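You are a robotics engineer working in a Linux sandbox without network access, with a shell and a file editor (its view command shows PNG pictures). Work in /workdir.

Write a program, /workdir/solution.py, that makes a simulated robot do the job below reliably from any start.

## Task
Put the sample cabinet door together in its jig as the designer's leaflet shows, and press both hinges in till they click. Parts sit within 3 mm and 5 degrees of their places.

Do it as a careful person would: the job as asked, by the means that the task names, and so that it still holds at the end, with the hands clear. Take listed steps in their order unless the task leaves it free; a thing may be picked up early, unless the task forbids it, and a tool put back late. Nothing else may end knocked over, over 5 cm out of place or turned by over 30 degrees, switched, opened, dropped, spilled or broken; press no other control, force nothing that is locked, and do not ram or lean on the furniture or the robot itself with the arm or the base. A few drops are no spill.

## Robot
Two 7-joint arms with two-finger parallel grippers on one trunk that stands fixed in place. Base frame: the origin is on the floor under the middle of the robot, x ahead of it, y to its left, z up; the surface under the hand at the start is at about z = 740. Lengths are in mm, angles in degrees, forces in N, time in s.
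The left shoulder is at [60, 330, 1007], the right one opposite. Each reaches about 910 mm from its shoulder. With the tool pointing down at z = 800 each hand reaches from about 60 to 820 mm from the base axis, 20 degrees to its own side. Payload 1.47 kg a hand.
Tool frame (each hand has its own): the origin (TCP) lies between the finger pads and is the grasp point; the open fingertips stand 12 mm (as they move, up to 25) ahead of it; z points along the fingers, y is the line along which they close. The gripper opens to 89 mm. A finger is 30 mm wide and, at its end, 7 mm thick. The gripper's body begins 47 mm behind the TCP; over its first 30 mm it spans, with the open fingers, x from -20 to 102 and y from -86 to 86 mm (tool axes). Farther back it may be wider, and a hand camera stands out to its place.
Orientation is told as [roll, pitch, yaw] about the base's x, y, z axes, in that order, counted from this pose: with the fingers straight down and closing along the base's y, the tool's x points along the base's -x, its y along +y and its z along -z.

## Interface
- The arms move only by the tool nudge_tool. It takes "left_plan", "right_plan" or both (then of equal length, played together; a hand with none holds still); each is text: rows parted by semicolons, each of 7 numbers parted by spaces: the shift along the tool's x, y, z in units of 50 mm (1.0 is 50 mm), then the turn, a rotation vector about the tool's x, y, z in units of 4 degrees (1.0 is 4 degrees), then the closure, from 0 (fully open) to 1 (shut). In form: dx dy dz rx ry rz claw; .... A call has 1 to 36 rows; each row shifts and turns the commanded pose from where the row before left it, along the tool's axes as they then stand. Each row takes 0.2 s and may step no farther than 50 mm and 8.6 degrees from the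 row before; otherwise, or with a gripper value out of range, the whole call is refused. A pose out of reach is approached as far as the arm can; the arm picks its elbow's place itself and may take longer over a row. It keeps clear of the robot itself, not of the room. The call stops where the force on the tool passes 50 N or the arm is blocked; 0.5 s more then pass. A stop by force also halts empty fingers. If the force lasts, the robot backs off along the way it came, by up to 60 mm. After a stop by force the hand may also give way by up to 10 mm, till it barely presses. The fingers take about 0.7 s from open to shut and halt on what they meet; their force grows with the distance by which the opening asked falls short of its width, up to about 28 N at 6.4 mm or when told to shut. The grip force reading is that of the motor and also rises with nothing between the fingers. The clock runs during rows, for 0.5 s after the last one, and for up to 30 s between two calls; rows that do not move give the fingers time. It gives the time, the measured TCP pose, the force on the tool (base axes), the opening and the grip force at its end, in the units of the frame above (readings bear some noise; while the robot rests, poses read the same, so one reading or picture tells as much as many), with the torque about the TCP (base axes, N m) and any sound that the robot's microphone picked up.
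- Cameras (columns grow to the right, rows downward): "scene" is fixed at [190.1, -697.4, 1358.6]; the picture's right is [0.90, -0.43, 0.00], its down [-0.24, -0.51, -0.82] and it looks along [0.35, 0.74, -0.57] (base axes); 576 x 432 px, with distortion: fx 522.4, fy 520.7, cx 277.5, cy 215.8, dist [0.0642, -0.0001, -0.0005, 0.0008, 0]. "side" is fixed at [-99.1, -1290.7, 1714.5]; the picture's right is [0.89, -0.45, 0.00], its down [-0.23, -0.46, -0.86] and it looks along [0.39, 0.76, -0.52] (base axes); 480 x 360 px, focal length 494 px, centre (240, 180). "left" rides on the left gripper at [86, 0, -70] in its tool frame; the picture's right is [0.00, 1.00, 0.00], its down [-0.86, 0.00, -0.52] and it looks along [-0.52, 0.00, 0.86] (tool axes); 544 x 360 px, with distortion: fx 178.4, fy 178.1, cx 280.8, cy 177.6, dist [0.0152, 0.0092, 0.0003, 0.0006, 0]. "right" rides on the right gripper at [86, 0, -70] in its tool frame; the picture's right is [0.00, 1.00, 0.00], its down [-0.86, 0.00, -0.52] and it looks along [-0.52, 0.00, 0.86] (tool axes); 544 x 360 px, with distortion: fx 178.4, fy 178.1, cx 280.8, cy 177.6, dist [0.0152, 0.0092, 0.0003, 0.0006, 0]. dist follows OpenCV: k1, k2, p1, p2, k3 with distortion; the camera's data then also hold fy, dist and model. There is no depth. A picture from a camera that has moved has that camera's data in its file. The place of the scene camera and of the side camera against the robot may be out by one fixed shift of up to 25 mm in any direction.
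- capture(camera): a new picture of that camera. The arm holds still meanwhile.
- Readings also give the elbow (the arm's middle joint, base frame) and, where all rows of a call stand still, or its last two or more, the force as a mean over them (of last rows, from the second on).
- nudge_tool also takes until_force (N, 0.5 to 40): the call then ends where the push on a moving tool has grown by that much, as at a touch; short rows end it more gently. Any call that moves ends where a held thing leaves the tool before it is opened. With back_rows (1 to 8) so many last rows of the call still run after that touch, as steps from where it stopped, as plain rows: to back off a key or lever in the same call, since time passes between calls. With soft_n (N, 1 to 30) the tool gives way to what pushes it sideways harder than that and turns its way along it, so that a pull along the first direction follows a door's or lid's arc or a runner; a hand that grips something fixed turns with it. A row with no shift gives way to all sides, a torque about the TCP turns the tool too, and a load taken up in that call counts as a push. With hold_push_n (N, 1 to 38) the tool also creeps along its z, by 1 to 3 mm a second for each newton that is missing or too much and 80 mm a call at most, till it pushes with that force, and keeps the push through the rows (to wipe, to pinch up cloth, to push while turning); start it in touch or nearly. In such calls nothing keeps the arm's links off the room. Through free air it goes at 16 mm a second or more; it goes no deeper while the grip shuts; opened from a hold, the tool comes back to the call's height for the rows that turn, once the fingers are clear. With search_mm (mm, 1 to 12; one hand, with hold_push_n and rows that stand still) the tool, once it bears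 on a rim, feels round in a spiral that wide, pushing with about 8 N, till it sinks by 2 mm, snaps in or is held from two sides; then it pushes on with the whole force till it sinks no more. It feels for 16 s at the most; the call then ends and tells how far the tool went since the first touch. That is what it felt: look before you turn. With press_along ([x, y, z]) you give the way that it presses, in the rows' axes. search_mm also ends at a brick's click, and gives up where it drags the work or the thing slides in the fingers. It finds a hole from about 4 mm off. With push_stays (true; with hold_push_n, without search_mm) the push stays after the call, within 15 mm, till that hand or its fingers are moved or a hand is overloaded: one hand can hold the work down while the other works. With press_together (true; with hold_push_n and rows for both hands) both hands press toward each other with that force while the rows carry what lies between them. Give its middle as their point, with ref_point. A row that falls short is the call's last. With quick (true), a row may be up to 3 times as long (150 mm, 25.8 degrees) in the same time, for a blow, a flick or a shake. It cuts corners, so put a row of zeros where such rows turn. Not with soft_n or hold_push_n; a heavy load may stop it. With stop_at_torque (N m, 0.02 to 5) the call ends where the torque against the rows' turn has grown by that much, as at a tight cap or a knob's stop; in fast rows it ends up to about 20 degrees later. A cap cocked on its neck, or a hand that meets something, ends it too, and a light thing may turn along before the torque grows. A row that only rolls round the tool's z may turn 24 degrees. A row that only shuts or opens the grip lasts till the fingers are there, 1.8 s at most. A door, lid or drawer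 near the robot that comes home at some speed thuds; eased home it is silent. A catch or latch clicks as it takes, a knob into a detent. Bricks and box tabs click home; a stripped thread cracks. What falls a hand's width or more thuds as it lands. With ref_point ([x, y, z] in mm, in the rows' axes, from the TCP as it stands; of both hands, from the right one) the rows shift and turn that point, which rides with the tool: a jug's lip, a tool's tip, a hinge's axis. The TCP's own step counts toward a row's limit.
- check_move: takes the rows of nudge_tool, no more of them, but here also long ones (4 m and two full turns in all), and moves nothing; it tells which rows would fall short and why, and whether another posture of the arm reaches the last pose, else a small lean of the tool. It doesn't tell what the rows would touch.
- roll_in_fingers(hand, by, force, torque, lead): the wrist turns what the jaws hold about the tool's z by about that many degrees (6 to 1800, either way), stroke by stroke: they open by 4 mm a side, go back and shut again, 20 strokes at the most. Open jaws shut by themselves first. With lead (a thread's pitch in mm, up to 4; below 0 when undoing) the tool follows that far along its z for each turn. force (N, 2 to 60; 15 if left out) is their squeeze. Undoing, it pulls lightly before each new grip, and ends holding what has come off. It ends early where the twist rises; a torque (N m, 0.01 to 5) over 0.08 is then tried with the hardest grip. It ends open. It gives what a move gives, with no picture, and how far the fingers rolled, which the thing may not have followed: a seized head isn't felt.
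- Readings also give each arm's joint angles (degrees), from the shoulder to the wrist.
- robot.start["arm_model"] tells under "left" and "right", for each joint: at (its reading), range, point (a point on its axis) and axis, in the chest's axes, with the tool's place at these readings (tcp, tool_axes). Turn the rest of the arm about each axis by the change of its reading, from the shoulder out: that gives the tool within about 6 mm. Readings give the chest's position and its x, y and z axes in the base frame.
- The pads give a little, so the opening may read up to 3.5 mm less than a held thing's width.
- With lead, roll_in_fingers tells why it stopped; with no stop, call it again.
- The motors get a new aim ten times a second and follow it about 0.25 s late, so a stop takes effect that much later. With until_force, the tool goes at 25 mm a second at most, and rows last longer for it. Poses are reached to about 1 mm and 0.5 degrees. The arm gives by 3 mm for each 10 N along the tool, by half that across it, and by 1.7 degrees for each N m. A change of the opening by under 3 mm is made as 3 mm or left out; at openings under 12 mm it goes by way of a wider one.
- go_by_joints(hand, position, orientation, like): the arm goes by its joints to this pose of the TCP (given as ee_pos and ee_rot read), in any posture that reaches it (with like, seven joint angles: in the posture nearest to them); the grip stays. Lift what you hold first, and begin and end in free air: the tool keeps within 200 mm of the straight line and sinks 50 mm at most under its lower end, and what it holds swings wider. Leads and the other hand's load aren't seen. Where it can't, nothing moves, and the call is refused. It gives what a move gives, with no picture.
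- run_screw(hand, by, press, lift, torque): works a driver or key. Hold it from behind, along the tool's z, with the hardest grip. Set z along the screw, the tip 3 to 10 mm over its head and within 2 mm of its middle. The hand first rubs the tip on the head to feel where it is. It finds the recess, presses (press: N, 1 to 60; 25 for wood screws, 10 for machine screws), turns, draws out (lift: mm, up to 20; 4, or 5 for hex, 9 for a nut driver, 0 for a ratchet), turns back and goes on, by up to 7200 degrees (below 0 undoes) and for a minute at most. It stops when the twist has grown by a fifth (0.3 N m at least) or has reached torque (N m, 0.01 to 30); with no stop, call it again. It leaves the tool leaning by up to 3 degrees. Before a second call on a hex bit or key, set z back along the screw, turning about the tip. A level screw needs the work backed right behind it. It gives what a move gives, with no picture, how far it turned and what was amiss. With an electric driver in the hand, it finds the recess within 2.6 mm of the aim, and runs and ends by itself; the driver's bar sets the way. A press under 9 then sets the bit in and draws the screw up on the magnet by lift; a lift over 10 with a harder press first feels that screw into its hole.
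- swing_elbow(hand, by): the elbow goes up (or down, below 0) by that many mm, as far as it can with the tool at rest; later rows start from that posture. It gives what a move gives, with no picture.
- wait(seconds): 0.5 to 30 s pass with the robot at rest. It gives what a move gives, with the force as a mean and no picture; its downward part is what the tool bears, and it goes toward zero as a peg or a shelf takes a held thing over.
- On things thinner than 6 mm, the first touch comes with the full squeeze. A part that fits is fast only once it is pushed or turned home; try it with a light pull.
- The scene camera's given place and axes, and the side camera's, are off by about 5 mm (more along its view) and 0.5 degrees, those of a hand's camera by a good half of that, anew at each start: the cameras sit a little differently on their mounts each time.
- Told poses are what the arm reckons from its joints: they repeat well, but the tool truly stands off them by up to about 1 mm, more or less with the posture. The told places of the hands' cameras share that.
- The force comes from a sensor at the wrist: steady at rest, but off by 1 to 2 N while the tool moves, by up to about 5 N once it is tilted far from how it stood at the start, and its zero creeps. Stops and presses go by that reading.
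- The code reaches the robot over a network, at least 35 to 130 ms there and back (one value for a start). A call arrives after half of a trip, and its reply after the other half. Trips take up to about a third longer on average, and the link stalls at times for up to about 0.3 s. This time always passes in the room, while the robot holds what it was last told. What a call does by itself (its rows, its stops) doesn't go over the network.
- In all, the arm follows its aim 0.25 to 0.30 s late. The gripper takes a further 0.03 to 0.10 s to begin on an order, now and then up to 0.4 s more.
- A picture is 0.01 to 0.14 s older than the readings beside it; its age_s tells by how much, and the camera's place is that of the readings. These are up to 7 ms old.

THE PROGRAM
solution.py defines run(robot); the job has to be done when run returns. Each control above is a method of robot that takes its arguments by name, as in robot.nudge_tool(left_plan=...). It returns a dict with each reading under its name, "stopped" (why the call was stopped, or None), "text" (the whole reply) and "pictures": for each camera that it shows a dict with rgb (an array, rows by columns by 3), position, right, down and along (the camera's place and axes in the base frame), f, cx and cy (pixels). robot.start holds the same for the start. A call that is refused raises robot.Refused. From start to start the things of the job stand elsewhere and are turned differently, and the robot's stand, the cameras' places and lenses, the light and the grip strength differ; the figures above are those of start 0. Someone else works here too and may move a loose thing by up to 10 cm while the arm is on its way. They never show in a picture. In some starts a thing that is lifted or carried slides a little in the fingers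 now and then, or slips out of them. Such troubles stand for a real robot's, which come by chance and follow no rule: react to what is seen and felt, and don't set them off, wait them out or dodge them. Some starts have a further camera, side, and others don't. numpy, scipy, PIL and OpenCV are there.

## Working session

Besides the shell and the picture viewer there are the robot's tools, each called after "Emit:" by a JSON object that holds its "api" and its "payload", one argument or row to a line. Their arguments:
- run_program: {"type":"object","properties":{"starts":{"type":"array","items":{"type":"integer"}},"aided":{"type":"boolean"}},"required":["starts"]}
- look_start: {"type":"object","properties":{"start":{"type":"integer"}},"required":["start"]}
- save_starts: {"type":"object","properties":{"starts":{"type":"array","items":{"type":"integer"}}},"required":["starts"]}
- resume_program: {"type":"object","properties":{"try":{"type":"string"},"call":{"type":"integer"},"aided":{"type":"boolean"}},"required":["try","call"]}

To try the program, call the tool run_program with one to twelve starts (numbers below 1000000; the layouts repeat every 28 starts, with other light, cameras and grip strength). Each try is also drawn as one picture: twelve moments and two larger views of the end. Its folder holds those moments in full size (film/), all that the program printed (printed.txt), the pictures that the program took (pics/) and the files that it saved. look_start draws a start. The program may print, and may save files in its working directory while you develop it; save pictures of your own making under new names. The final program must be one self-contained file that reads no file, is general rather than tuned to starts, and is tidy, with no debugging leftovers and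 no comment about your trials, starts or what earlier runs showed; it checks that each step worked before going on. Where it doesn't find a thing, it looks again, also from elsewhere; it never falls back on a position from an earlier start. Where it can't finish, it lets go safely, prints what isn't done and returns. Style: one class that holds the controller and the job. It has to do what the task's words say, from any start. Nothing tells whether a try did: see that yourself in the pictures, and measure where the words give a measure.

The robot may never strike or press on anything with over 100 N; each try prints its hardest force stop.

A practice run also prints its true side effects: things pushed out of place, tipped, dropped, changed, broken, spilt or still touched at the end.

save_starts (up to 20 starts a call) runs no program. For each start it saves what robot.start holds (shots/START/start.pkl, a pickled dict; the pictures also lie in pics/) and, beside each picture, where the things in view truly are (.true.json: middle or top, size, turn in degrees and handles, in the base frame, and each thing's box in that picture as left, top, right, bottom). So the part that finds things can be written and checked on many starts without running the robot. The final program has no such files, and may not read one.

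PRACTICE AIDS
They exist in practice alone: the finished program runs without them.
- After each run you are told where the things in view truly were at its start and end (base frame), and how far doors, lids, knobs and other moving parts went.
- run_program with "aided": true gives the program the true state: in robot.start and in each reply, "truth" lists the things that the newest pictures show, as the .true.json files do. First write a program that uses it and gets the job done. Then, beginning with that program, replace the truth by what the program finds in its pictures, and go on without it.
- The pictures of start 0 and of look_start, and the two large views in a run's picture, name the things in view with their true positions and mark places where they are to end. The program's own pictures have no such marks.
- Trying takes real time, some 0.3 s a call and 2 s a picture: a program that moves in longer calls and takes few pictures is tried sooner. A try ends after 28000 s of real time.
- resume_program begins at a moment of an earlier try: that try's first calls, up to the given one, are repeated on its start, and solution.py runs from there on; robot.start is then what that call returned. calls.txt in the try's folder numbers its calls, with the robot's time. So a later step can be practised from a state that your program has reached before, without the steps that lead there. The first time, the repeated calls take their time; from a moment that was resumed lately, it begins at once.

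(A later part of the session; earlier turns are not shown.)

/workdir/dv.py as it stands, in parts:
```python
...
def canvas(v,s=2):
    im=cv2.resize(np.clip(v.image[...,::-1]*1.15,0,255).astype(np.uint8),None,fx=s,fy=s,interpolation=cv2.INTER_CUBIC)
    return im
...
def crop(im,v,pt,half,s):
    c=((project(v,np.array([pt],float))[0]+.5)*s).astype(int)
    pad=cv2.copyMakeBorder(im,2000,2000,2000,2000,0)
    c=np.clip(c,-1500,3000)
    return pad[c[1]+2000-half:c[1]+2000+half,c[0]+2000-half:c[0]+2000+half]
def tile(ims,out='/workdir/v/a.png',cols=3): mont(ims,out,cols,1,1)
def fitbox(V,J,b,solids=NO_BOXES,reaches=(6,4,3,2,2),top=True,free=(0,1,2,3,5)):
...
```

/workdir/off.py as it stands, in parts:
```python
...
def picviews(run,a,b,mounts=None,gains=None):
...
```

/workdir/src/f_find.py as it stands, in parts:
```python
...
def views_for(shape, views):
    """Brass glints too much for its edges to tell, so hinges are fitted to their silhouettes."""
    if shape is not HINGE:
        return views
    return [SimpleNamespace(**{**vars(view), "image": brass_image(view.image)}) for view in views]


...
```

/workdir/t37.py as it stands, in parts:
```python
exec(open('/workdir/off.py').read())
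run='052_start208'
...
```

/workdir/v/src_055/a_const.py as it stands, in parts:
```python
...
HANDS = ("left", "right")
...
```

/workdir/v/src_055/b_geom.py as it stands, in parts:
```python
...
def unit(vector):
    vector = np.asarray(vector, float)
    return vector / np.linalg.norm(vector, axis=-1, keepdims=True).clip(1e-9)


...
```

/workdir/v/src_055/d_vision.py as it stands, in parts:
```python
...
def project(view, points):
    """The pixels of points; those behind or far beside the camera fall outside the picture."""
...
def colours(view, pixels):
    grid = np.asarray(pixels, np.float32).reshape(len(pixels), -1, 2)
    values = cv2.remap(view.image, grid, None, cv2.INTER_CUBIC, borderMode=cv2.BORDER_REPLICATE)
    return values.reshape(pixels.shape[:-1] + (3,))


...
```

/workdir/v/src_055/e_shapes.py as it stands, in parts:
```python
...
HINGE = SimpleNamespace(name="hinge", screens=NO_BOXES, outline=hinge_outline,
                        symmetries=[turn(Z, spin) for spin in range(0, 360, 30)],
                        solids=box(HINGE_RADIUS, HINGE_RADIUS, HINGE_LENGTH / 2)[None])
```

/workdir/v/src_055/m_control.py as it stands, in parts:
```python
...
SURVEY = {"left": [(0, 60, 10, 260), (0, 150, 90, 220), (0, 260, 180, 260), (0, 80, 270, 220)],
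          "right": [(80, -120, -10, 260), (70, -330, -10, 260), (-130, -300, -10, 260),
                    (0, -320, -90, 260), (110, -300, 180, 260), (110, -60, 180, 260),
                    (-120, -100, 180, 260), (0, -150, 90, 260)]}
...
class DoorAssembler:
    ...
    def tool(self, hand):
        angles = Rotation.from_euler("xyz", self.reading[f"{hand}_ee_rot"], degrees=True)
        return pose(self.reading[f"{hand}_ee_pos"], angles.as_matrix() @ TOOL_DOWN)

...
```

Emit:
{"api": "run_program", "payload": {
  "starts": [224,225,227,236,239,243,245,246,247,249,250,251]
}}

```text
start 224: the program ran to its end; ended at 1040 s after 684 calls; force stops 0; side effects: none; picture: runs/055_start224/film.png
truly, at the start (base frame, mm): end rail middle [760.0, -153.0, 760.0], turned 153.0 degrees; middle rail middle [749.0, -63.0, 760.0], turned 85.0 degrees; end rail middle [570.0, -304.0, 760.0], turned -171.0 degrees; beadboard slat middle [485.0, 330.0, 769.0], turned -90.0 degrees; beadboard slat middle [593.0, 330.0, 769.0], turned -90.0 degrees; beadboard slat middle [755.0, 330.0, 769.0], turned -90.0 degrees; beadboard slat middle [539.0, 330.0, 769.0], turned -90.0 degrees; beadboard slat middle [647.0, 330.0, 769.0], turned -90.0 degrees; beadboard slat middle [701.0, 330.0, 769.0], turned -90.0 degrees; hinge stile middle [480.0, -7.0, 771.0], turned -99.0 degrees; barrel hinge middle [677.0, -102.0, 756.0], turned -145.0 degrees; barrel hinge middle [662.0, -266.0, 756.0], turned 55.0 degrees; drink can middle [648.0, -620.0, 968.0], turned -120.0 degrees; knob stile middle [600.0, 20.0, 771.0], turned -90.0 degrees; door kit board middle [625.0, 20.0, 756.0], turned -90.0 degrees
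truly, at the end (base frame, mm): end rail middle [616.0, 197.0, 847.0], turned -90.0 degrees; middle rail middle [616.0, 20.0, 847.0], turned -90.0 degrees; end rail middle [616.0, -158.0, 847.0], turned 90.0 degrees; beadboard slat middle [616.0, 109.0, 846.0], turned -90.0 degrees; beadboard slat middle [616.0, 109.0, 806.0], turned -90.0 degrees; beadboard slat middle [616.0, 108.0, 886.0], turned -90.0 degrees; beadboard slat middle [616.0, -70.0, 846.0], turned -90.0 degrees; beadboard slat middle [616.0, -70.0, 886.0], turned -90.0 degrees; beadboard slat middle [616.0, -68.0, 806.0], turned -90.0 degrees; hinge stile middle [616.0, 20.0, 923.0], turned -90.0 degrees; barrel hinge middle [615.0, -110.0, 947.0], turned 147.0 degrees; barrel hinge middle [616.0, 150.0, 947.0], turned 167.0 degrees
The door is assembled.

start 225: the program ran to its end; ended at 784 s after 513 calls; force stops 0; side effects: none; picture: runs/055_start225/film.png
truly, at the start (base frame, mm): end rail middle [478.0, -377.0, 759.0], turned 55.0 degrees; middle rail middle [745.0, -18.0, 760.0], turned 132.0 degrees; end rail middle [487.0, -189.0, 771.0], turned -119.0 degrees; beadboard slat middle [485.0, 330.0, 769.0], turned -90.0 degrees; beadboard slat middle [593.0, 330.0, 769.0], turned -90.0 degrees; beadboard slat middle [755.0, 330.0, 769.0], turned -90.0 degrees; beadboard slat middle [539.0, 330.0, 769.0], turned -90.0 degrees; beadboard slat middle [647.0, 330.0, 769.0], turned -90.0 degrees; beadboard slat middle [701.0, 330.0, 769.0], turned -90.0 degrees; hinge stile middle [539.0, 32.0, 771.0], turned 89.0 degrees; barrel hinge middle [670.0, -145.0, 756.0], turned 133.0 degrees; barrel hinge middle [452.0, -196.0, 756.0], turned 154.0 degrees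; knob stile middle [600.0, 20.0, 771.0], turned -90.0 degrees; door kit board middle [625.0, 20.0, 756.0], turned -90.0 degrees
truly, at the end (base frame, mm): end rail middle [616.0, 197.0, 847.0], turned -90.0 degrees; middle rail middle [616.0, 20.0, 847.0], turned -90.0 degrees; end rail middle [615.0, -157.0, 847.0], turned 90.0 degrees; beadboard slat middle [616.0, 108.0, 846.0], turned -90.0 degrees; beadboard slat middle [616.0, 109.0, 806.0], turned -90.0 degrees; beadboard slat middle [616.0, 109.0, 886.0], turned -90.0 degrees; beadboard slat middle [616.0, -68.0, 886.0], turned -90.0 degrees; beadboard slat middle [615.0, -70.0, 846.0], turned -90.0 degrees; beadboard slat middle [616.0, -68.0, 806.0], turned -90.0 degrees; hinge stile middle [616.0, 20.0, 923.0], turned 90.0 degrees; barrel hinge middle [616.0, -110.0, 947.0], turned -101.0 degrees; barrel hinge middle [616.0, 150.0, 947.0], turned 169.0 degrees
truly, parts that move: drink can ring pull turns from 0 (shut) to 100 (open) degrees: -0 at the start, -0 to -0 on the way, -0 at the end
The door is assembled.

start 227: the program ran to its end; ended at 794 s after 539 calls; force stops 0; side effects: none; picture: runs/055_start227/film.png
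truly, at the start (base frame, mm): end rail middle [801.0, -250.0, 760.0], turned 17.0 degrees; middle rail middle [559.0, -300.0, 760.0], turned 18.0 degrees; end rail middle [798.0, -82.0, 760.0], turned -5.0 degrees; beadboard slat middle [485.0, 280.0, 769.0], turned -90.0 degrees; beadboard slat middle [593.0, 280.0, 769.0], turned -90.0 degrees; beadboard slat middle [755.0, 280.0, 769.0], turned -90.0 degrees; beadboard slat middle [539.0, 280.0, 769.0], turned -90.0 degrees; beadboard slat middle [647.0, 280.0, 769.0], turned -90.0 degrees; beadboard slat middle [701.0, 280.0, 769.0], turned -90.0 degrees; hinge stile middle [495.0, -30.0, 771.0], turned -89.0 degrees; barrel hinge middle [538.0, -458.0, 747.0], turned 55.0 degrees; barrel hinge middle [724.0, -381.0, 756.0], turned 128.0 degrees; knob stile middle [600.0, -30.0, 771.0], turned -90.0 degrees; door kit board middle [625.0, -30.0, 756.0], turned -90.0 degrees
truly, at the end (base frame, mm): end rail middle [616.0, 147.0, 847.0], turned -90.0 degrees; middle rail middle [616.0, -30.0, 847.0], turned -90.0 degrees; end rail middle [615.0, -208.0, 847.0], turned 90.0 degrees; beadboard slat middle [615.0, 59.0, 846.0], turned -90.0 degrees; beadboard slat middle [615.0, 58.0, 806.0], turned -90.0 degrees; beadboard slat middle [616.0, 58.0, 886.0], turned -90.0 degrees; beadboard slat middle [616.0, -120.0, 886.0], turned 90.0 degrees; beadboard slat middle [615.0, -118.0, 846.0], turned -90.0 degrees; beadboard slat middle [615.0, -118.0, 806.0], turned -90.0 degrees; hinge stile middle [616.0, -30.0, 923.0], turned -90.0 degrees; barrel hinge middle [615.0, -160.0, 947.0], turned -91.0 degrees; barrel hinge middle [616.0, 100.0, 947.0], turned 169.0 degrees
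truly, parts that move: drink can ring pull turns from 0 (shut) to 100 (open) degrees: -0 at the start, -0 to -0 on the way, -0 at the end
The door is assembled.

start 236: the program ran to its end; ended at 997 s after 661 calls; force stops 0; side effects: none; picture: runs/055_start236/film.png
truly, at the start (base frame, mm): end rail middle [507.0, -117.0, 760.0], turned 177.0 degrees; middle rail middle [456.0, -184.0, 755.0], turned -149.0 degrees; end rail middle [815.0, -100.0, 760.0], turned -121.0 degrees; beadboard slat middle [535.0, 330.0, 769.0], turned -90.0 degrees; beadboard slat middle [643.0, 330.0, 769.0], turned -90.0 degrees; beadboard slat middle [805.0, 330.0, 769.0], turned -90.0 degrees; beadboard slat middle [589.0, 330.0, 769.0], turned -90.0 degrees; beadboard slat middle [697.0, 330.0, 769.0], turned -90.0 degrees; beadboard slat middle [751.0, 330.0, 769.0], turned -90.0 degrees; hinge stile middle [545.0, 20.0, 771.0], turned -89.0 degrees; barrel hinge middle [513.0, -415.0, 747.0], turned -93.0 degrees; barrel hinge middle [711.0, -273.0, 756.0], turned 101.0 degrees; knob stile middle [650.0, 20.0, 771.0], turned -90.0 degrees; door kit board middle [675.0, 20.0, 756.0], turned -90.0 degrees
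truly, at the end (base frame, mm): end rail middle [666.0, 197.0, 847.0], turned -90.0 degrees; middle rail middle [665.0, 20.0, 847.0], turned 90.0 degrees; end rail middle [665.0, -158.0, 847.0], turned 90.0 degrees; beadboard slat middle [666.0, 110.0, 806.0], turned -90.0 degrees; beadboard slat middle [665.0, 108.0, 846.0], turned -90.0 degrees; beadboard slat middle [665.0, 108.0, 886.0], turned -90.0 degrees; beadboard slat middle [665.0, -69.0, 806.0], turned 90.0 degrees; beadboard slat middle [665.0, -69.0, 886.0], turned -90.0 degrees; beadboard slat middle [665.0, -69.0, 846.0], turned 90.0 degrees; hinge stile middle [666.0, 20.0, 923.0], turned -90.0 degrees; barrel hinge middle [665.0, -110.0, 947.0], turned -155.0 degrees; barrel hinge middle [666.0, 150.0, 947.0], turned 171.0 degrees
The door is assembled.

start 239: the program ran to its end; ended at 823 s after 552 calls; force stops 0; side effects: none; picture: runs/055_start239/film.png
truly, at the start (base frame, mm): end rail middle [334.0, -108.0, 758.0], turned 156.0 degrees; middle rail middle [558.0, -286.0, 760.0], turned 170.0 degrees; end rail middle [329.0, 61.0, 757.0], turned 17.0 degrees; beadboard slat middle [385.0, 380.0, 769.0], turned -90.0 degrees; beadboard slat middle [493.0, 380.0, 769.0], turned -90.0 degrees; beadboard slat middle [655.0, 380.0, 769.0], turned -90.0 degrees; beadboard slat middle [439.0, 380.0, 769.0], turned -90.0 degrees; beadboard slat middle [547.0, 380.0, 769.0], turned -90.0 degrees; beadboard slat middle [601.0, 380.0, 769.0], turned -90.0 degrees; hinge stile middle [395.0, 70.0, 771.0], turned -89.0 degrees; barrel hinge middle [649.0, -84.0, 756.0], turned 116.0 degrees; barrel hinge middle [573.0, -146.0, 756.0], turned 89.0 degrees; knob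 stile middle [500.0, 70.0, 771.0], turned -90.0 degrees; door kit board middle [525.0, 70.0, 756.0], turned -90.0 degrees
truly, at the end (base frame, mm): end rail middle [516.0, -108.0, 847.0], turned 90.0 degrees; middle rail middle [516.0, 69.0, 847.0], turned 90.0 degrees; end rail middle [516.0, 247.0, 847.0], turned -90.0 degrees; beadboard slat middle [516.0, 158.0, 886.0], turned -90.0 degrees; beadboard slat middle [515.0, 157.0, 806.0], turned -90.0 degrees; beadboard slat middle [516.0, 157.0, 846.0], turned -90.0 degrees; beadboard slat middle [515.0, -19.0, 886.0], turned -90.0 degrees; beadboard slat middle [515.0, -20.0, 846.0], turned -90.0 degrees; beadboard slat middle [515.0, -20.0, 806.0], turned -90.0 degrees; hinge stile middle [516.0, 69.0, 923.0], turned -90.0 degrees; barrel hinge middle [515.0, -61.0, 947.0], turned -173.0 degrees; barrel hinge middle [516.0, 199.0, 947.0], turned 168.0 degrees; drink can middle [548.0, -570.0, 968.0], turned -120.0 degrees
The door is assembled.

start 243: the program ran to its end; ended at 1075 s after 680 calls; force stops 0; side effects: none; picture: runs/055_start243/film.png
truly, at the start (base frame, mm): end rail middle [733.0, -352.0, 760.0], turned -99.0 degrees; middle rail middle [506.0, -365.0, 760.0], turned -87.0 degrees; end rail middle [601.0, -242.0, 769.0], turned -176.0 degrees; beadboard slat middle [535.0, 330.0, 769.0], turned -90.0 degrees; beadboard slat middle [643.0, 330.0, 769.0], turned -90.0 degrees; beadboard slat middle [805.0, 330.0, 769.0], turned -90.0 degrees; beadboard slat middle [589.0, 330.0, 769.0], turned -90.0 degrees; beadboard slat middle [697.0, 330.0, 769.0], turned -90.0 degrees; beadboard slat middle [751.0, 330.0, 769.0], turned -90.0 degrees; hinge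 stile middle [538.0, 44.0, 771.0], turned -100.0 degrees; barrel hinge middle [745.0, -30.0, 756.0], turned 50.0 degrees; barrel hinge middle [813.0, -212.0, 756.0], turned 141.0 degrees; knob stile middle [650.0, 20.0, 771.0], turned -90.0 degrees; door kit board middle [675.0, 20.0, 756.0], turned -90.0 degrees
truly, at the end (base frame, mm): end rail middle [664.0, 198.0, 847.0], turned -90.0 degrees; middle rail middle [664.0, 20.0, 847.0], turned -90.0 degrees; end rail middle [665.0, -157.0, 847.0], turned 90.0 degrees; beadboard slat middle [664.0, 110.0, 806.0], turned -90.0 degrees; beadboard slat middle [664.0, 108.0, 846.0], turned -90.0 degrees; beadboard slat middle [664.0, 109.0, 886.0], turned -90.0 degrees; beadboard slat middle [664.0, -69.0, 806.0], turned 90.0 degrees; beadboard slat middle [665.0, -69.0, 886.0], turned -90.0 degrees; beadboard slat middle [665.0, -68.0, 846.0], turned 90.0 degrees; hinge stile middle [665.0, 20.0, 923.0], turned -90.0 degrees; barrel hinge middle [665.0, -110.0, 947.0], turned -167.0 degrees; barrel hinge middle [664.0, 150.0, 947.0], turned 165.0 degrees
truly, parts that move: drink can ring pull turns from 0 (shut) to 100 (open) degrees: -0 at the start, -0 to -0 on the way, -0 at the end
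The door is assembled.

start 245: the program ran to its end; ended at 1093 s after 659 calls; force stops 0; side effects: none; picture: runs/055_start245/film.png
truly, at the start (base frame, mm): end rail middle [805.0, -200.0, 760.0], turned 2.0 degrees; middle rail middle [687.0, -337.0, 757.0], turned -111.0 degrees; end rail middle [515.0, -185.0, 780.0], turned -19.0 degrees; beadboard slat middle [485.0, 380.0, 769.0], turned -90.0 degrees; beadboard slat middle [593.0, 380.0, 769.0], turned -90.0 degrees; beadboard slat middle [755.0, 380.0, 769.0], turned -90.0 degrees; beadboard slat middle [539.0, 380.0, 769.0], turned -90.0 degrees; beadboard slat middle [647.0, 380.0, 769.0], turned -90.0 degrees; beadboard slat middle [701.0, 380.0, 769.0], turned -90.0 degrees; hinge stile middle [495.0, 70.0, 771.0], turned -89.0 degrees; barrel hinge middle [555.0, -29.0, 756.0], turned -15.0 degrees; barrel hinge middle [788.0, -35.0, 756.0], turned 82.0 degrees; knob stile middle [600.0, 70.0, 771.0], turned -90.0 degrees; door kit board middle [625.0, 70.0, 756.0], turned -90.0 degrees
truly, at the end (base frame, mm): end rail middle [615.0, 248.0, 847.0], turned -90.0 degrees; middle rail middle [615.0, 70.0, 847.0], turned 90.0 degrees; end rail middle [616.0, -107.0, 847.0], turned 90.0 degrees; beadboard slat middle [615.0, 158.0, 846.0], turned -90.0 degrees; beadboard slat middle [615.0, 159.0, 806.0], turned -90.0 degrees; beadboard slat middle [615.0, 160.0, 886.0], turned -90.0 degrees; beadboard slat middle [615.0, -19.0, 886.0], turned -90.0 degrees; beadboard slat middle [615.0, -19.0, 846.0], turned -90.0 degrees; beadboard slat middle [616.0, -18.0, 806.0], turned -90.0 degrees; hinge stile middle [616.0, 71.0, 923.0], turned -90.0 degrees; barrel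 hinge middle [615.0, 201.0, 947.0], turned 155.0 degrees; barrel hinge middle [616.0, -59.0, 947.0], turned 102.0 degrees
truly, parts that move: drink can ring pull turns from 0 (shut) to 100 (open) degrees: -0 at the start, -0 to -0 on the way, -0 at the end
The door is assembled.

start 246: the program ran to its end; ended at 1394 s after 910 calls; force stops 0; side effects: none; picture: runs/055_start246/film.png
truly, at the start (base frame, mm): end rail middle [615.0, -404.0, 760.0], turned 7.0 degrees; middle rail middle [591.0, -171.0, 771.0], turned 18.0 degrees; end rail middle [687.0, -182.0, 760.0], turned 168.0 degrees; beadboard slat middle [385.0, 280.0, 769.0], turned -90.0 degrees; beadboard slat middle [493.0, 280.0, 769.0], turned -90.0 degrees; beadboard slat middle [655.0, 280.0, 769.0], turned -90.0 degrees; beadboard slat middle [439.0, 280.0, 769.0], turned -90.0 degrees; beadboard slat middle [547.0, 280.0, 769.0], turned -90.0 degrees; beadboard slat middle [601.0, 280.0, 769.0], turned -90.0 degrees; hinge stile middle [395.0, -30.0, 771.0], turned -89.0 degrees; barrel hinge middle [636.0, -108.0, 756.0], turned -114.0 degrees; barrel hinge middle [286.0, -284.0, 747.0], turned -174.0 degrees; knob stile middle [500.0, -30.0, 771.0], turned -90.0 degrees; door kit board middle [525.0, -30.0, 756.0], turned -90.0 degrees
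truly, at the end (base frame, mm): end rail middle [515.0, -208.0, 847.0], turned 90.0 degrees; middle rail middle [515.0, -31.0, 847.0], turned -90.0 degrees; end rail middle [515.0, 147.0, 847.0], turned -90.0 degrees; beadboard slat middle [516.0, 59.0, 886.0], turned -90.0 degrees; beadboard slat middle [516.0, 59.0, 846.0], turned -90.0 degrees; beadboard slat middle [516.0, 58.0, 806.0], turned -90.0 degrees; beadboard slat middle [516.0, -119.0, 886.0], turned -90.0 degrees; beadboard slat middle [515.0, -119.0, 846.0], turned -90.0 degrees; beadboard slat middle [516.0, -119.0, 806.0], turned -90.0 degrees; hinge stile middle [515.0, -30.0, 923.0], turned -90.0 degrees; barrel hinge middle [515.0, 100.0, 947.0], turned 168.0 degrees; barrel hinge middle [515.0, -160.0, 947.0], turned -130.0 degrees
truly, parts that move: drink can ring pull turns from 0 (shut) to 100 (open) degrees: -0 at the start, -0 to -0 on the way, -0 at the end
The door is assembled.

start 247: the program ran to its end; ended at 948 s after 601 calls; force stops 0; side effects: none; picture: runs/055_start247/film.png
truly, at the start (base frame, mm): end rail middle [745.0, -40.0, 760.0], turned -26.0 degrees; middle rail middle [543.0, -329.0, 768.0], turned 109.0 degrees; end rail middle [728.0, -176.0, 760.0], turned 115.0 degrees; beadboard slat middle [485.0, 330.0, 769.0], turned -90.0 degrees; beadboard slat middle [593.0, 330.0, 769.0], turned -90.0 degrees; beadboard slat middle [755.0, 330.0, 769.0], turned -90.0 degrees; beadboard slat middle [539.0, 330.0, 769.0], turned -90.0 degrees; beadboard slat middle [647.0, 330.0, 769.0], turned -90.0 degrees; beadboard slat middle [701.0, 330.0, 769.0], turned -90.0 degrees; hinge stile middle [495.0, 20.0, 771.0], turned -89.0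 degrees; barrel hinge middle [432.0, -119.0, 751.0], turned 150.0 degrees; barrel hinge middle [572.0, -204.0, 756.0], turned 96.0 degrees; knob stile middle [600.0, 20.0, 771.0], turned -90.0 degrees; door kit board middle [625.0, 20.0, 756.0], turned -90.0 degrees
truly, at the end (base frame, mm): end rail middle [616.0, -158.0, 847.0], turned 90.0 degrees; middle rail middle [616.0, 20.0, 847.0], turned 90.0 degrees; end rail middle [616.0, 198.0, 847.0], turned -90.0 degrees; beadboard slat middle [615.0, 108.0, 846.0], turned -90.0 degrees; beadboard slat middle [616.0, 110.0, 806.0], turned -90.0 degrees; beadboard slat middle [616.0, 109.0, 886.0], turned -90.0 degrees; beadboard slat middle [616.0, -70.0, 886.0], turned -90.0 degrees; beadboard slat middle [616.0, -69.0, 846.0], turned -90.0 degrees; beadboard slat middle [616.0, -68.0, 806.0], turned -90.0 degrees; hinge stile middle [615.0, 20.0, 923.0], turned -90.0 degrees; barrel hinge middle [616.0, 150.0, 947.0], turned 169.0 degrees; barrel hinge middle [615.0, -110.0, 947.0], turned 167.0 degrees
The door is assembled.

start 249: the program ran to its end; ended at 988 s after 606 calls; force stops 0; side effects: none; picture: runs/055_start249/film.png
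truly, at the start (base frame, mm): end rail middle [698.0, -188.0, 760.0], turned -36.0 degrees; middle rail middle [760.0, -203.0, 760.0], turned 166.0 degrees; end rail middle [689.0, -65.0, 760.0], turned 52.0 degrees; beadboard slat middle [485.0, 280.0, 769.0], turned -90.0 degrees; beadboard slat middle [593.0, 280.0, 769.0], turned -90.0 degrees; beadboard slat middle [755.0, 280.0, 769.0], turned -90.0 degrees; beadboard slat middle [539.0, 280.0, 769.0], turned -90.0 degrees; beadboard slat middle [647.0, 280.0, 769.0], turned -90.0 degrees; beadboard slat middle [701.0, 280.0, 769.0], turned -90.0 degrees; hinge stile middle [476.0, -59.0, 771.0], turned -83.0 degrees; barrel hinge middle [615.0, -409.0, 756.0], turned 93.0 degrees; barrel hinge middle [641.0, -323.0, 756.0], turned 133.0 degrees; knob stile middle [600.0, -30.0, 771.0], turned -90.0 degrees; door kit board middle [625.0, -30.0, 756.0], turned -90.0 degrees
truly, at the end (base frame, mm): end rail middle [616.0, -207.0, 847.0], turned 90.0 degrees; middle rail middle [616.0, -29.0, 847.0], turned -90.0 degrees; end rail middle [615.0, 148.0, 847.0], turned -90.0 degrees; beadboard slat middle [615.0, 60.0, 846.0], turned -90.0 degrees; beadboard slat middle [615.0, 59.0, 806.0], turned -90.0 degrees; beadboard slat middle [615.0, 59.0, 886.0], turned -90.0 degrees; beadboard slat middle [616.0, -118.0, 886.0], turned 90.0 degrees; beadboard slat middle [616.0, -117.0, 846.0], turned -90.0 degrees; beadboard slat middle [616.0, -118.0, 806.0], turned -90.0 degrees; hinge stile middle [615.0, -29.0, 923.0], turned -90.0 degrees; barrel hinge middle [616.0, -159.0, 947.0], turned 168.0 degrees; barrel hinge middle [615.0, 101.0, 947.0], turned 179.0 degrees
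truly, parts that move: drink can ring pull turns from 0 (shut) to 100 (open) degrees: -0 at the start, -0 to -0 on the way, -0 at the end
The door is assembled.

start 250: the program ran to its end; ended at 869 s after 548 calls; force stops 0; side effects: none; picture: runs/055_start250/film.png
truly, at the start (base frame, mm): end rail middle [590.0, -393.0, 767.0], turned -78.0 degrees; middle rail middle [389.0, -169.0, 759.0], turned -156.0 degrees; end rail middle [615.0, -428.0, 812.0], turned 10.0 degrees; beadboard slat middle [435.0, 280.0, 769.0], turned -90.0 degrees; beadboard slat middle [543.0, 280.0, 769.0], turned -90.0 degrees; beadboard slat middle [705.0, 280.0, 769.0], turned -90.0 degrees; beadboard slat middle [489.0, 280.0, 769.0], turned -90.0 degrees; beadboard slat middle [597.0, 280.0, 769.0], turned -90.0 degrees; beadboard slat middle [651.0, 280.0, 769.0], turned -90.0 degrees; hinge stile middle [445.0, -30.0, 771.0], turned -89.0 degrees; barrel hinge middle [685.0, -237.0, 756.0], turned -162.0 degrees; barrel hinge middle [593.0, -282.0, 756.0], turned 121.0 degrees; knob stile middle [550.0, -30.0, 771.0], turned -90.0 degrees; door kit board middle [575.0, -30.0, 756.0], turned -90.0 degrees
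truly, at the end (base frame, mm): end rail middle [565.0, 148.0, 847.0], turned -90.0 degrees; middle rail middle [566.0, -30.0, 847.0], turned 90.0 degrees; end rail middle [566.0, -208.0, 847.0], turned 90.0 degrees; beadboard slat middle [565.0, 59.0, 886.0], turned -90.0 degrees; beadboard slat middle [566.0, 59.0, 846.0], turned -90.0 degrees; beadboard slat middle [565.0, 59.0, 806.0], turned -90.0 degrees; beadboard slat middle [565.0, -119.0, 886.0], turned 90.0 degrees; beadboard slat middle [565.0, -119.0, 846.0], turned -90.0 degrees; beadboard slat middle [566.0, -117.0, 806.0], turned -90.0 degrees; hinge stile middle [565.0, -30.0, 923.0], turned -90.0 degrees; barrel hinge middle [565.0, -160.0, 947.0], turned 169.0 degrees; barrel hinge middle [565.0, 100.0, 947.0], turned 169.0 degrees
The door is assembled.

start 251: the program ran to its end; ended at 1201 s after 735 calls; force stops 0; side effects: none; picture: runs/055_start251/film.png
truly, at the start (base frame, mm): end rail middle [712.0, -21.0, 760.0], turned -22.0 degrees; middle rail middle [679.0, -206.0, 760.0], turned 167.0 degrees; end rail middle [602.0, -316.0, 780.0], turned -18.0 degrees; beadboard slat middle [485.0, 280.0, 769.0], turned -90.0 degrees; beadboard slat middle [593.0, 280.0, 769.0], turned -90.0 degrees; beadboard slat middle [755.0, 280.0, 769.0], turned -90.0 degrees; beadboard slat middle [539.0, 280.0, 769.0], turned -90.0 degrees; beadboard slat middle [647.0, 280.0, 769.0], turned -90.0 degrees; beadboard slat middle [701.0, 280.0, 769.0], turned -90.0 degrees; hinge stile middle [522.0, -17.0, 771.0], turned -87.0 degrees; barrel hinge middle [650.0, -381.0, 756.0], turned 40.0 degrees; barrel hinge middle [432.0, -105.0, 751.0], turned 174.0 degrees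; knob stile middle [600.0, -30.0, 771.0], turned -90.0 degrees; door kit board middle [625.0, -30.0, 756.0], turned -90.0 degrees
truly, at the end (base frame, mm): end rail middle [615.0, 148.0, 847.0], turned -90.0 degrees; middle rail middle [615.0, -30.0, 847.0], turned 90.0 degrees; end rail middle [616.0, -207.0, 847.0], turned 90.0 degrees; beadboard slat middle [615.0, 59.0, 886.0], turned -90.0 degrees; beadboard slat middle [615.0, 60.0, 806.0], turned -90.0 degrees; beadboard slat middle [615.0, 59.0, 846.0], turned -90.0 degrees; beadboard slat middle [616.0, -118.0, 846.0], turned 90.0 degrees; beadboard slat middle [616.0, -118.0, 886.0], turned -90.0 degrees; beadboard slat middle [615.0, -117.0, 806.0], turned -90.0 degrees; hinge stile middle [615.0, -30.0, 923.0], turned -90.0 degrees; barrel hinge middle [616.0, -160.0, 947.0], turned -169.0 degrees; barrel hinge middle [615.0, 100.0, 947.0], turned 179.0 degrees
truly, parts that move: drink can ring pull turns from 0 (shut) to 100 (open) degrees: -0 at the start, -0 to -0 on the way, -0 at the end
The door is assembled.
```

```bash
cd /workdir && cmp solution.py v/final_055.py && for d in runs/055_*; do cmp -s $d/solution.py solution.py && echo -n "same "; done; echo; ls runs/055_start224/film; cat runs/055_*/printed.txt | sort | uniq -c; cat runs/055_*/calls.txt | cut -d' ' -f4- | sort | uniq -c | sort -rn | head; python3 - <<'E'
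import cv2,glob,numpy as np
ims=[]
for d in sorted(glob.glob('/workdir/runs/055_*')):
    im=cv2.imread(sorted(glob.glob(d+'/film/*'))[-1] if 0 else d+'/film.png')[600:1000,53:587].copy()
    fs=sorted(glob.glob(d+'/film/*'))
    ims.append((d[-3:],fs))
print(ims[0])
E
```

```text
same same same same same same same same same same same same 
00_0s.png
01_35s.png
02_88s.png
03_129s.png
04_188s.png
05_262s.png
06_325s.png
07_449s.png
08_623s.png
09_768s.png
10_902s.png
11_1040s.png
     12 The door is assembled.
   3309 nudge_tool
   3135 go_by_joints
   1243 capture
('224', ['/workdir/runs/055_start224/film/00_0s.png', '/workdir/runs/055_start224/film/01_35s.png', '/workdir/runs/055_start224/film/02_88s.png', '/workdir/runs/055_start224/film/03_129s.png', '/workdir/runs/055_start224/film/04_188s.png', '/workdir/runs/055_start224/film/05_262s.png', '/workdir/runs/055_start224/film/06_325s.png', '/workdir/runs/055_start224/film/07_449s.png', '/workdir/runs/055_start224/film/08_623s.png', '/workdir/runs/055_start224/film/09_768s.png', '/workdir/runs/055_start224/film/10_902s.png', '/workdir/runs/055_start224/film/11_1040s.png'])
```

```bash
cd /workdir && cat > t40.py <<'E'
exec(open('/workdir/off.py').read())
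import re
ends=[]; crops=[]
place={224:(616,20),225:(616,20),227:(616,-30),236:(665,20),239:(516,69),243:(664,20),245:(615,70),246:(515,-30),247:(616,20),249:(616,-29),250:(565,-30),251:(615,-30)}
for s,(x,y) in place.items():
    d=f'/workdir/runs/055_start{s}'
    im=cv2.imread(sorted(glob.glob(d+'/film/*'))[-1]); im=cv2.resize(im,(400,300),interpolation=cv2.INTER_AREA); im=(255*(im/255.)**.75).astype(np.uint8)
    cv2.putText(im,str(s),(5,20),0,.7,(0,255,255),2); ends.append(im)
    V=picviews(f'055_start{s}',0,9999)[-40:]
    for side in(130,-130):
        p=np.array([x,y+side,966.]); best=None
        for v in V:
            e=v.camera[:3,3]-p
            if np.linalg.norm(e)>260 or e[2]<30: continue
            h=views_for(HINGE,[v])[0]; q=project(v,p[None])[0]
            if not(15<q[0]<530 and 15<q[1]<345): continue
            b=colours(h,project(v,p+np.array([(4,0,-3),(-4,0,-3),(0,4,-3),(0,-4,-3),(0,0,-8)])))[:,0].mean()
            if b>50: best=v
        if best is None: im=np.zeros((200,200,3),np.uint8)
        else: im=crop(canvas(best,4),best,p-6*Z,100,4).copy()
        cv2.putText(im,f'{s} {side}',(5,16),0,.5,(0,255,255),1); crops.append(im)
tile(ends,'/workdir/v/a.png',4); tile(crops,'/workdir/v/b.png',6)
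E
python3 t40.py
```

```text
(no output)
```

View /workdir/v/a.png

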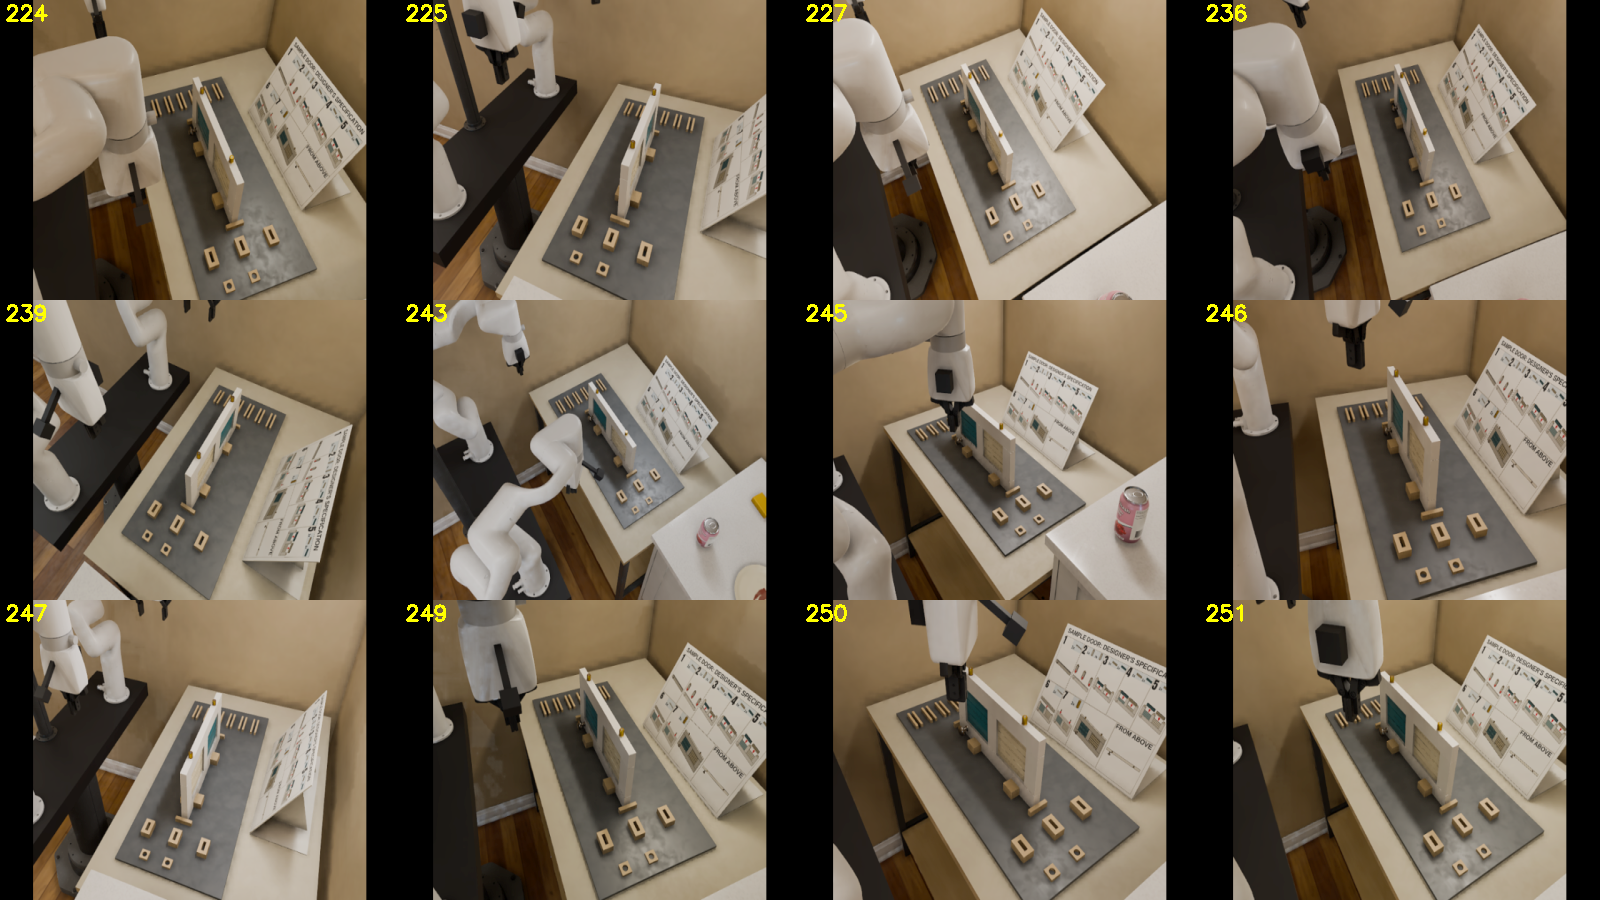

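View /workdir/v/b.png

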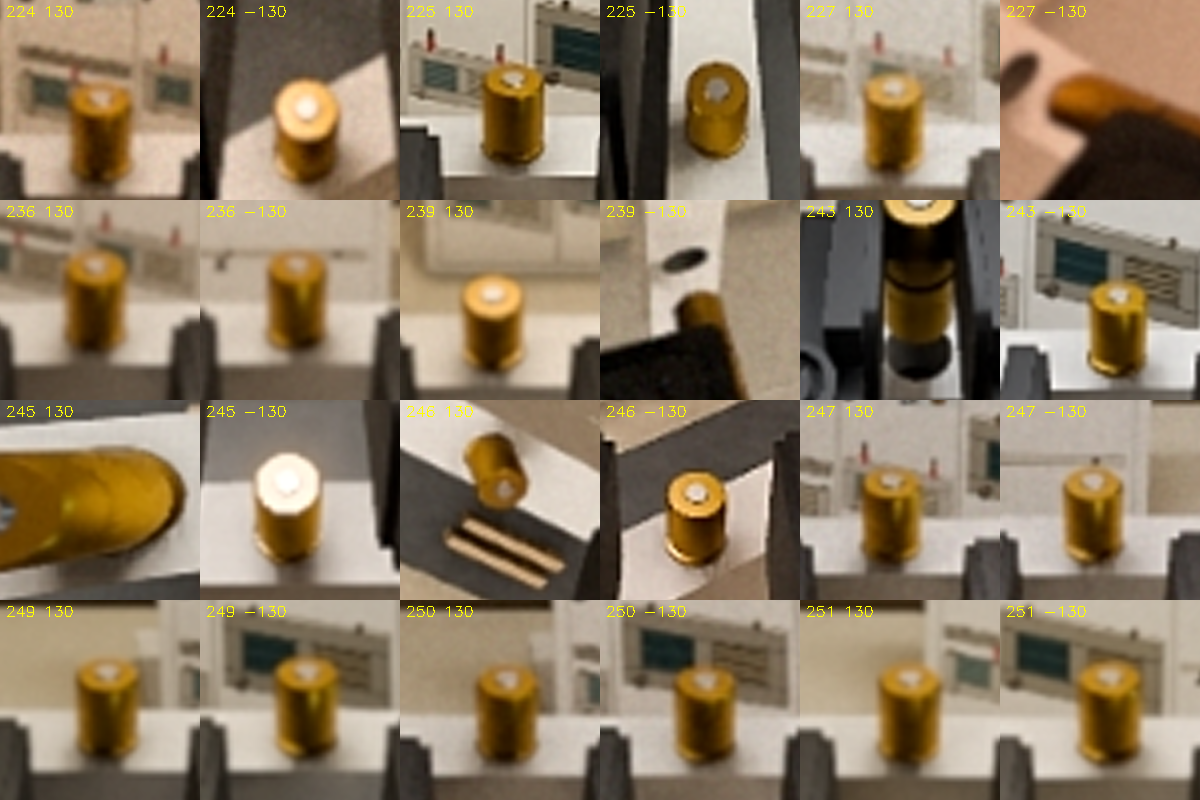

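```bash
cd /workdir && cat > t41.py <<'E'
exec(open('/workdir/off.py').read())
place={224:(616,20),225:(616,20),227:(616,-30),236:(665,20),239:(516,69),243:(664,20),245:(615,70),246:(515,-30),247:(616,20),249:(616,-29),250:(565,-30),251:(615,-30)}
def small(v,t):
    im=cv2.resize(canvas(v,1),(326,216),interpolation=cv2.INTER_AREA); cv2.putText(im,t,(5,16),0,.55,(0,255,255),2); return im
rows=[]
for s,(x,y) in place.items():
    V=picviews(f'055_start{s}',1,9999)
    spots=[np.array([x+a,y+b,769.]) for h in HANDS for a,b,_,_ in SURVEY[h]]; hands=[h for h in HANDS for _ in SURVEY[h]]
    hit=[]
    for v in V:
        ray=v.camera[:3,:3]@unit((0,-.3,1)); d=[np.linalg.norm(np.cross(p-v.camera[:3,3],ray))+99*(h!=v.hand) for p,h in zip(spots,hands)]
        hit.append(min(d)<6)
    starts=[]; i=0
    while i<len(V):
        if hit[i] and sum(hit[i:i+8])>=6: starts.append(i); i+=12
        else: i+=1
    print(s,[V[i].n for i in starts])
    for i in starts[1:]: rows.append([small(V[j],f'{s} #{V[j].n}') for j in(i-3,i-2,i-1)]+[small(min(V[i:i+12],key=lambda v:np.linalg.norm(v.camera[:3,3]-V[i-1].camera[:3,3])),'after')])
    if s in(227,239):
        cv2.imwrite(f'v/l{s}.png',canvas(V[-1],1)); pickle.dump([v.n for v in V[-12:]],open(f'v/l{s}.pkl','wb')); print([(v.n,v.hand,v.tool[:3,3].round()) for v in V[-12:]])
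tile(sum(rows[:7],[]),'v/a.png',4)
if rows[7:]: tile(sum(rows[7:],[]),'v/b.png',4)
E
python3 t41.py | sed 's/array//g; s/  */ /g'
```

```text
224 [5, 524]
225 [5]
227 [7]
[(459, 'right', ([594., 100., 980.])), (467, 'right', ([554., 101., 962.])), (498, 'right', ([ 656., -422., 853.])), (501, 'right', ([ 539., -366., 820.])), (504, 'right', ([ 626., -395., 802.])), (510, 'right', ([ 519., -367., 818.])), (516, 'right', ([ 525., -452., 847.])), (518, 'right', ([ 525., -451., 808.])), (544, 'right', ([ 593., -161., 1004.])), (546, 'right', ([ 593., -160., 985.])), (551, 'left', ([546., -27., 967.])), (562, 'right', ([ 553., -159., 964.]))]
236 [7]
239 [6]
[(490, 'right', ([ 595., -147., 816.])), (500, 'right', ([ 494., 199., 1006.])), (502, 'right', ([494., 198., 987.])), (512, 'right', ([457., 198., 978.])), (539, 'right', ([687., -51., 789.])), (544, 'right', ([ 662., -165., 835.])), (551, 'right', ([638., -91., 856.])), (553, 'right', ([639., -91., 817.])), (566, 'right', ([ 494., -60., 1004.])), (568, 'right', ([493., -61., 985.])), (572, 'left', ([503., 42., 996.])), (584, 'right', ([454., -61., 964.]))]
243 [8]
245 [137]
246 [630, 811, 877]
247 [7]
249 [9]
250 [6]
251 [319]
```

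View /workdir/v/a.png

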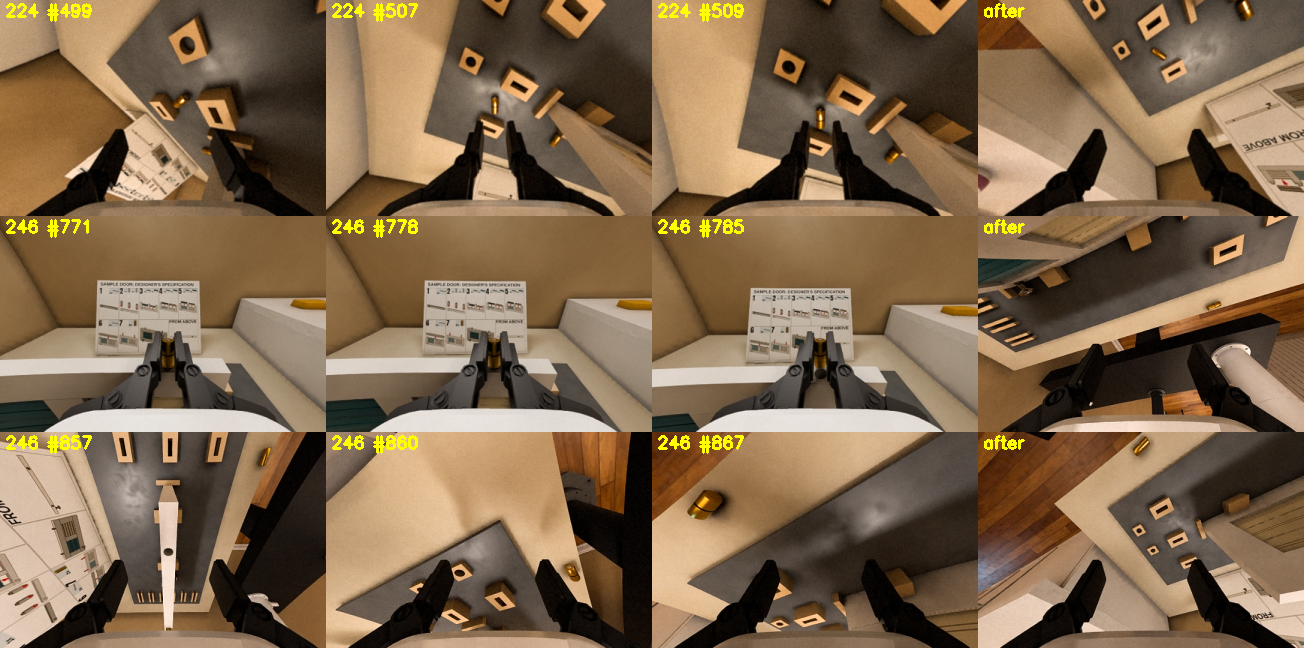

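```bash
cd /workdir && cat > t42.py <<'E'
exec(open('/workdir/off.py').read())
def small(v,t):
    im=cv2.resize(canvas(v,1),(326,216),interpolation=cv2.INTER_AREA); cv2.putText(im,t,(5,16),0,.55,(0,255,255),2); return im
ims=[]
for s,n in((245,137),(246,630),(251,319)):
    V=picviews(f'055_start{s}',1,n+60); i=[v.n for v in V].index(n)
    ims+=[small(V[j],f'{s} #{V[j].n}') for j in(i-3,i-2,i-1,i+1)]
for s,ns in((227,(546,562)),(239,(568,584))):
    for n in ns:
        v=picviews(f'055_start{s}',n,n)[0]; im=canvas(v,2)[300:516,400:726].copy(); cv2.putText(im,f'{s} #{n}',(5,16),0,.55,(0,255,255),2); ims.append(im)
tile(ims,'v/a.png',4)
V=picviews('055_start246',700,1200); print([(v.n,v.hand[0],*v.tool[:3,3].round().astype(int)) for v in V])
E
python3 t42.py
```

```text
[(704, 'l', 486, -162, 982), (712, 'l', 487, -161, 973), (721, 'l', 486, -163, 973), (724, 'r', 517, -227, 1004), (734, 'l', 491, -160, 975), (742, 'l', 493, -161, 971), (748, 'l', 490, -161, 971), (757, 'l', 495, -162, 972), (764, 'l', 496, -160, 972), (771, 'l', 497, -162, 973), (778, 'l', 494, -160, 974), (785, 'l', 501, -160, 977), (811, 'l', 511, 29, 1049), (814, 'l', 514, 127, 1010), (819, 'l', 448, 248, 940), (824, 'l', 513, 44, 1010), (833, 'r', 613, -160, 950), (837, 'r', 604, -368, 950), (840, 'r', 404, -340, 951), (842, 'r', 523, -369, 951), (846, 'r', 605, -336, 951), (848, 'r', 606, -96, 951), (853, 'r', 375, -122, 951), (857, 'r', 515, -170, 1000), (860, 'r', 370, -390, 799), (867, 'r', 395, -212, 791), (877, 'l', 511, 29, 1048), (880, 'l', 513, 127, 1009), (886, 'l', 448, 247, 940), (891, 'l', 514, 44, 1010), (898, 'r', 614, -159, 950), (902, 'r', 603, -369, 950), (905, 'r', 404, -340, 951), (907, 'r', 523, -369, 950), (910, 'r', 606, -336, 951), (912, 'r', 604, -95, 950), (917, 'r', 375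, -121, 951), (921, 'r', 515, -170, 999), (927, 'r', 297, -312, 847), (929, 'r', 295, -307, 808), (938, 'r', 497, -148, 1009), (940, 'r', 495, -148, 989), (943, 'l', 578, -64, 993), (954, 'r', 474, -135, 999)]
```

View /workdir/v/a.png

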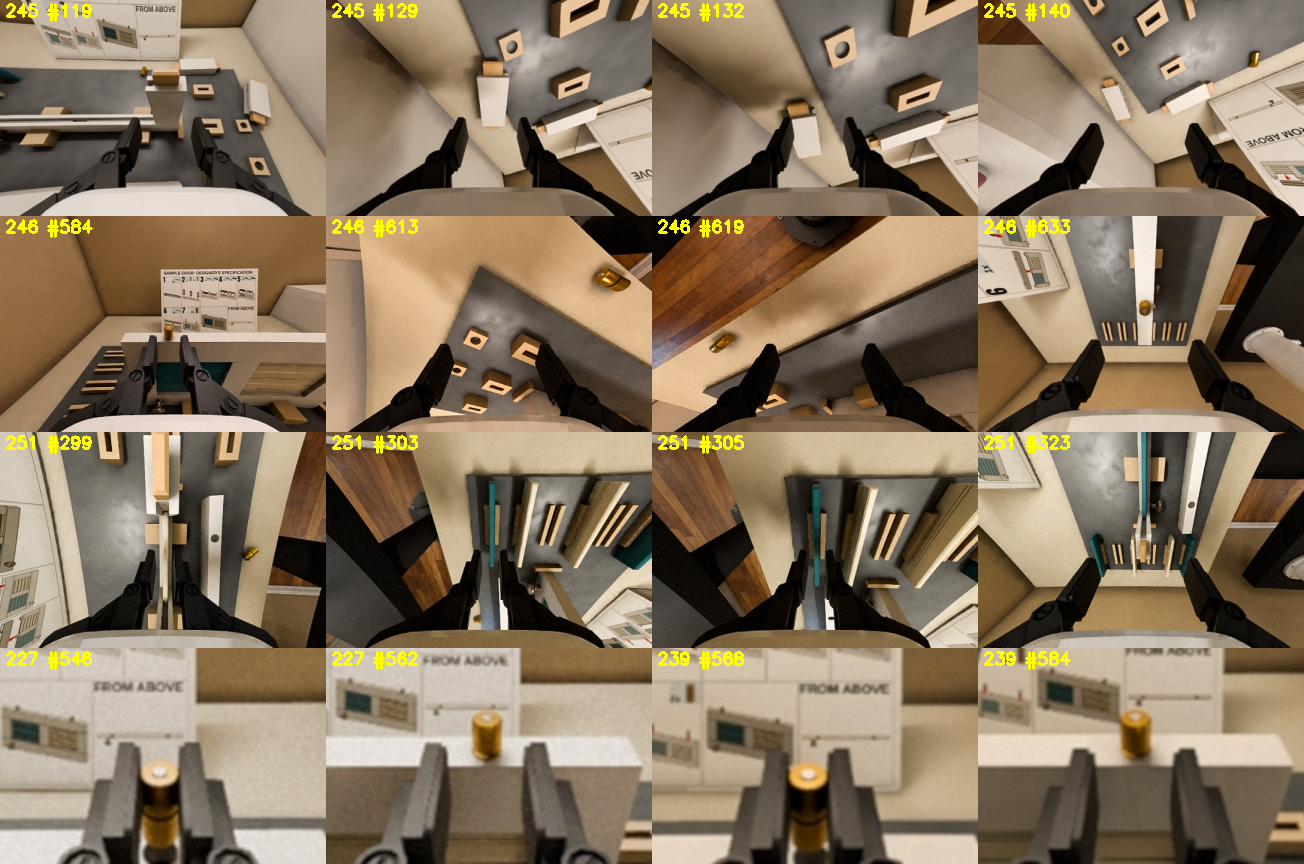

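```bash
cd /workdir && cat > t43.py <<'E'
exec(open('/workdir/off.py').read())
V=picviews('055_start246',660,790); print([(v.n,v.hand[0],*v.tool[:3,3].round().astype(int),v.tool[:3,2].round(2).tolist()) for v in V if v.n<715][-7:])
ims=[]
for v in V:
    if v.n<690 and 0: continue
    if abs(v.tool[1,3]+160)<8 and v.hand=='left' and v.tool[2,3]>960: im=crop(canvas(v,4),v,v.tool[:3,3]+20*v.tool[:3,2]-8*Z,130,4).copy()
    elif v.n>690 and v.hand=='right' and v.tool[2,3]>960: im=crop(canvas(v,4),v,np.array([510,-160,965.]),130,4).copy()
    else: continue
    cv2.putText(im,f'{v.n} x{v.tool[0,3]:.0f} z{v.tool[2,3]:.0f}',(5,16),0,.55,(0,255,255),2); ims.append(im)
tile(ims,'v/a.png',5)
E
python3 t43.py
```

```text
[(673, 'r', 516, -169, 999, [-0.0, 0.0, -1.0]), (681, 'l', 282, -274, 848, [0.04, -0.24, -0.97]), (683, 'l', 284, -283, 810, [0.04, -0.24, -0.97]), (692, 'l', 492, -159, 1004, [0.99, 0.0, 0.17]), (698, 'r', 586, -247, 1048, [0.6, 0.23, -0.77]), (704, 'l', 486, -162, 982, [0.97, -0.01, 0.24]), (712, 'l', 487, -161, 973, [0.97, -0.01, 0.25])]
```

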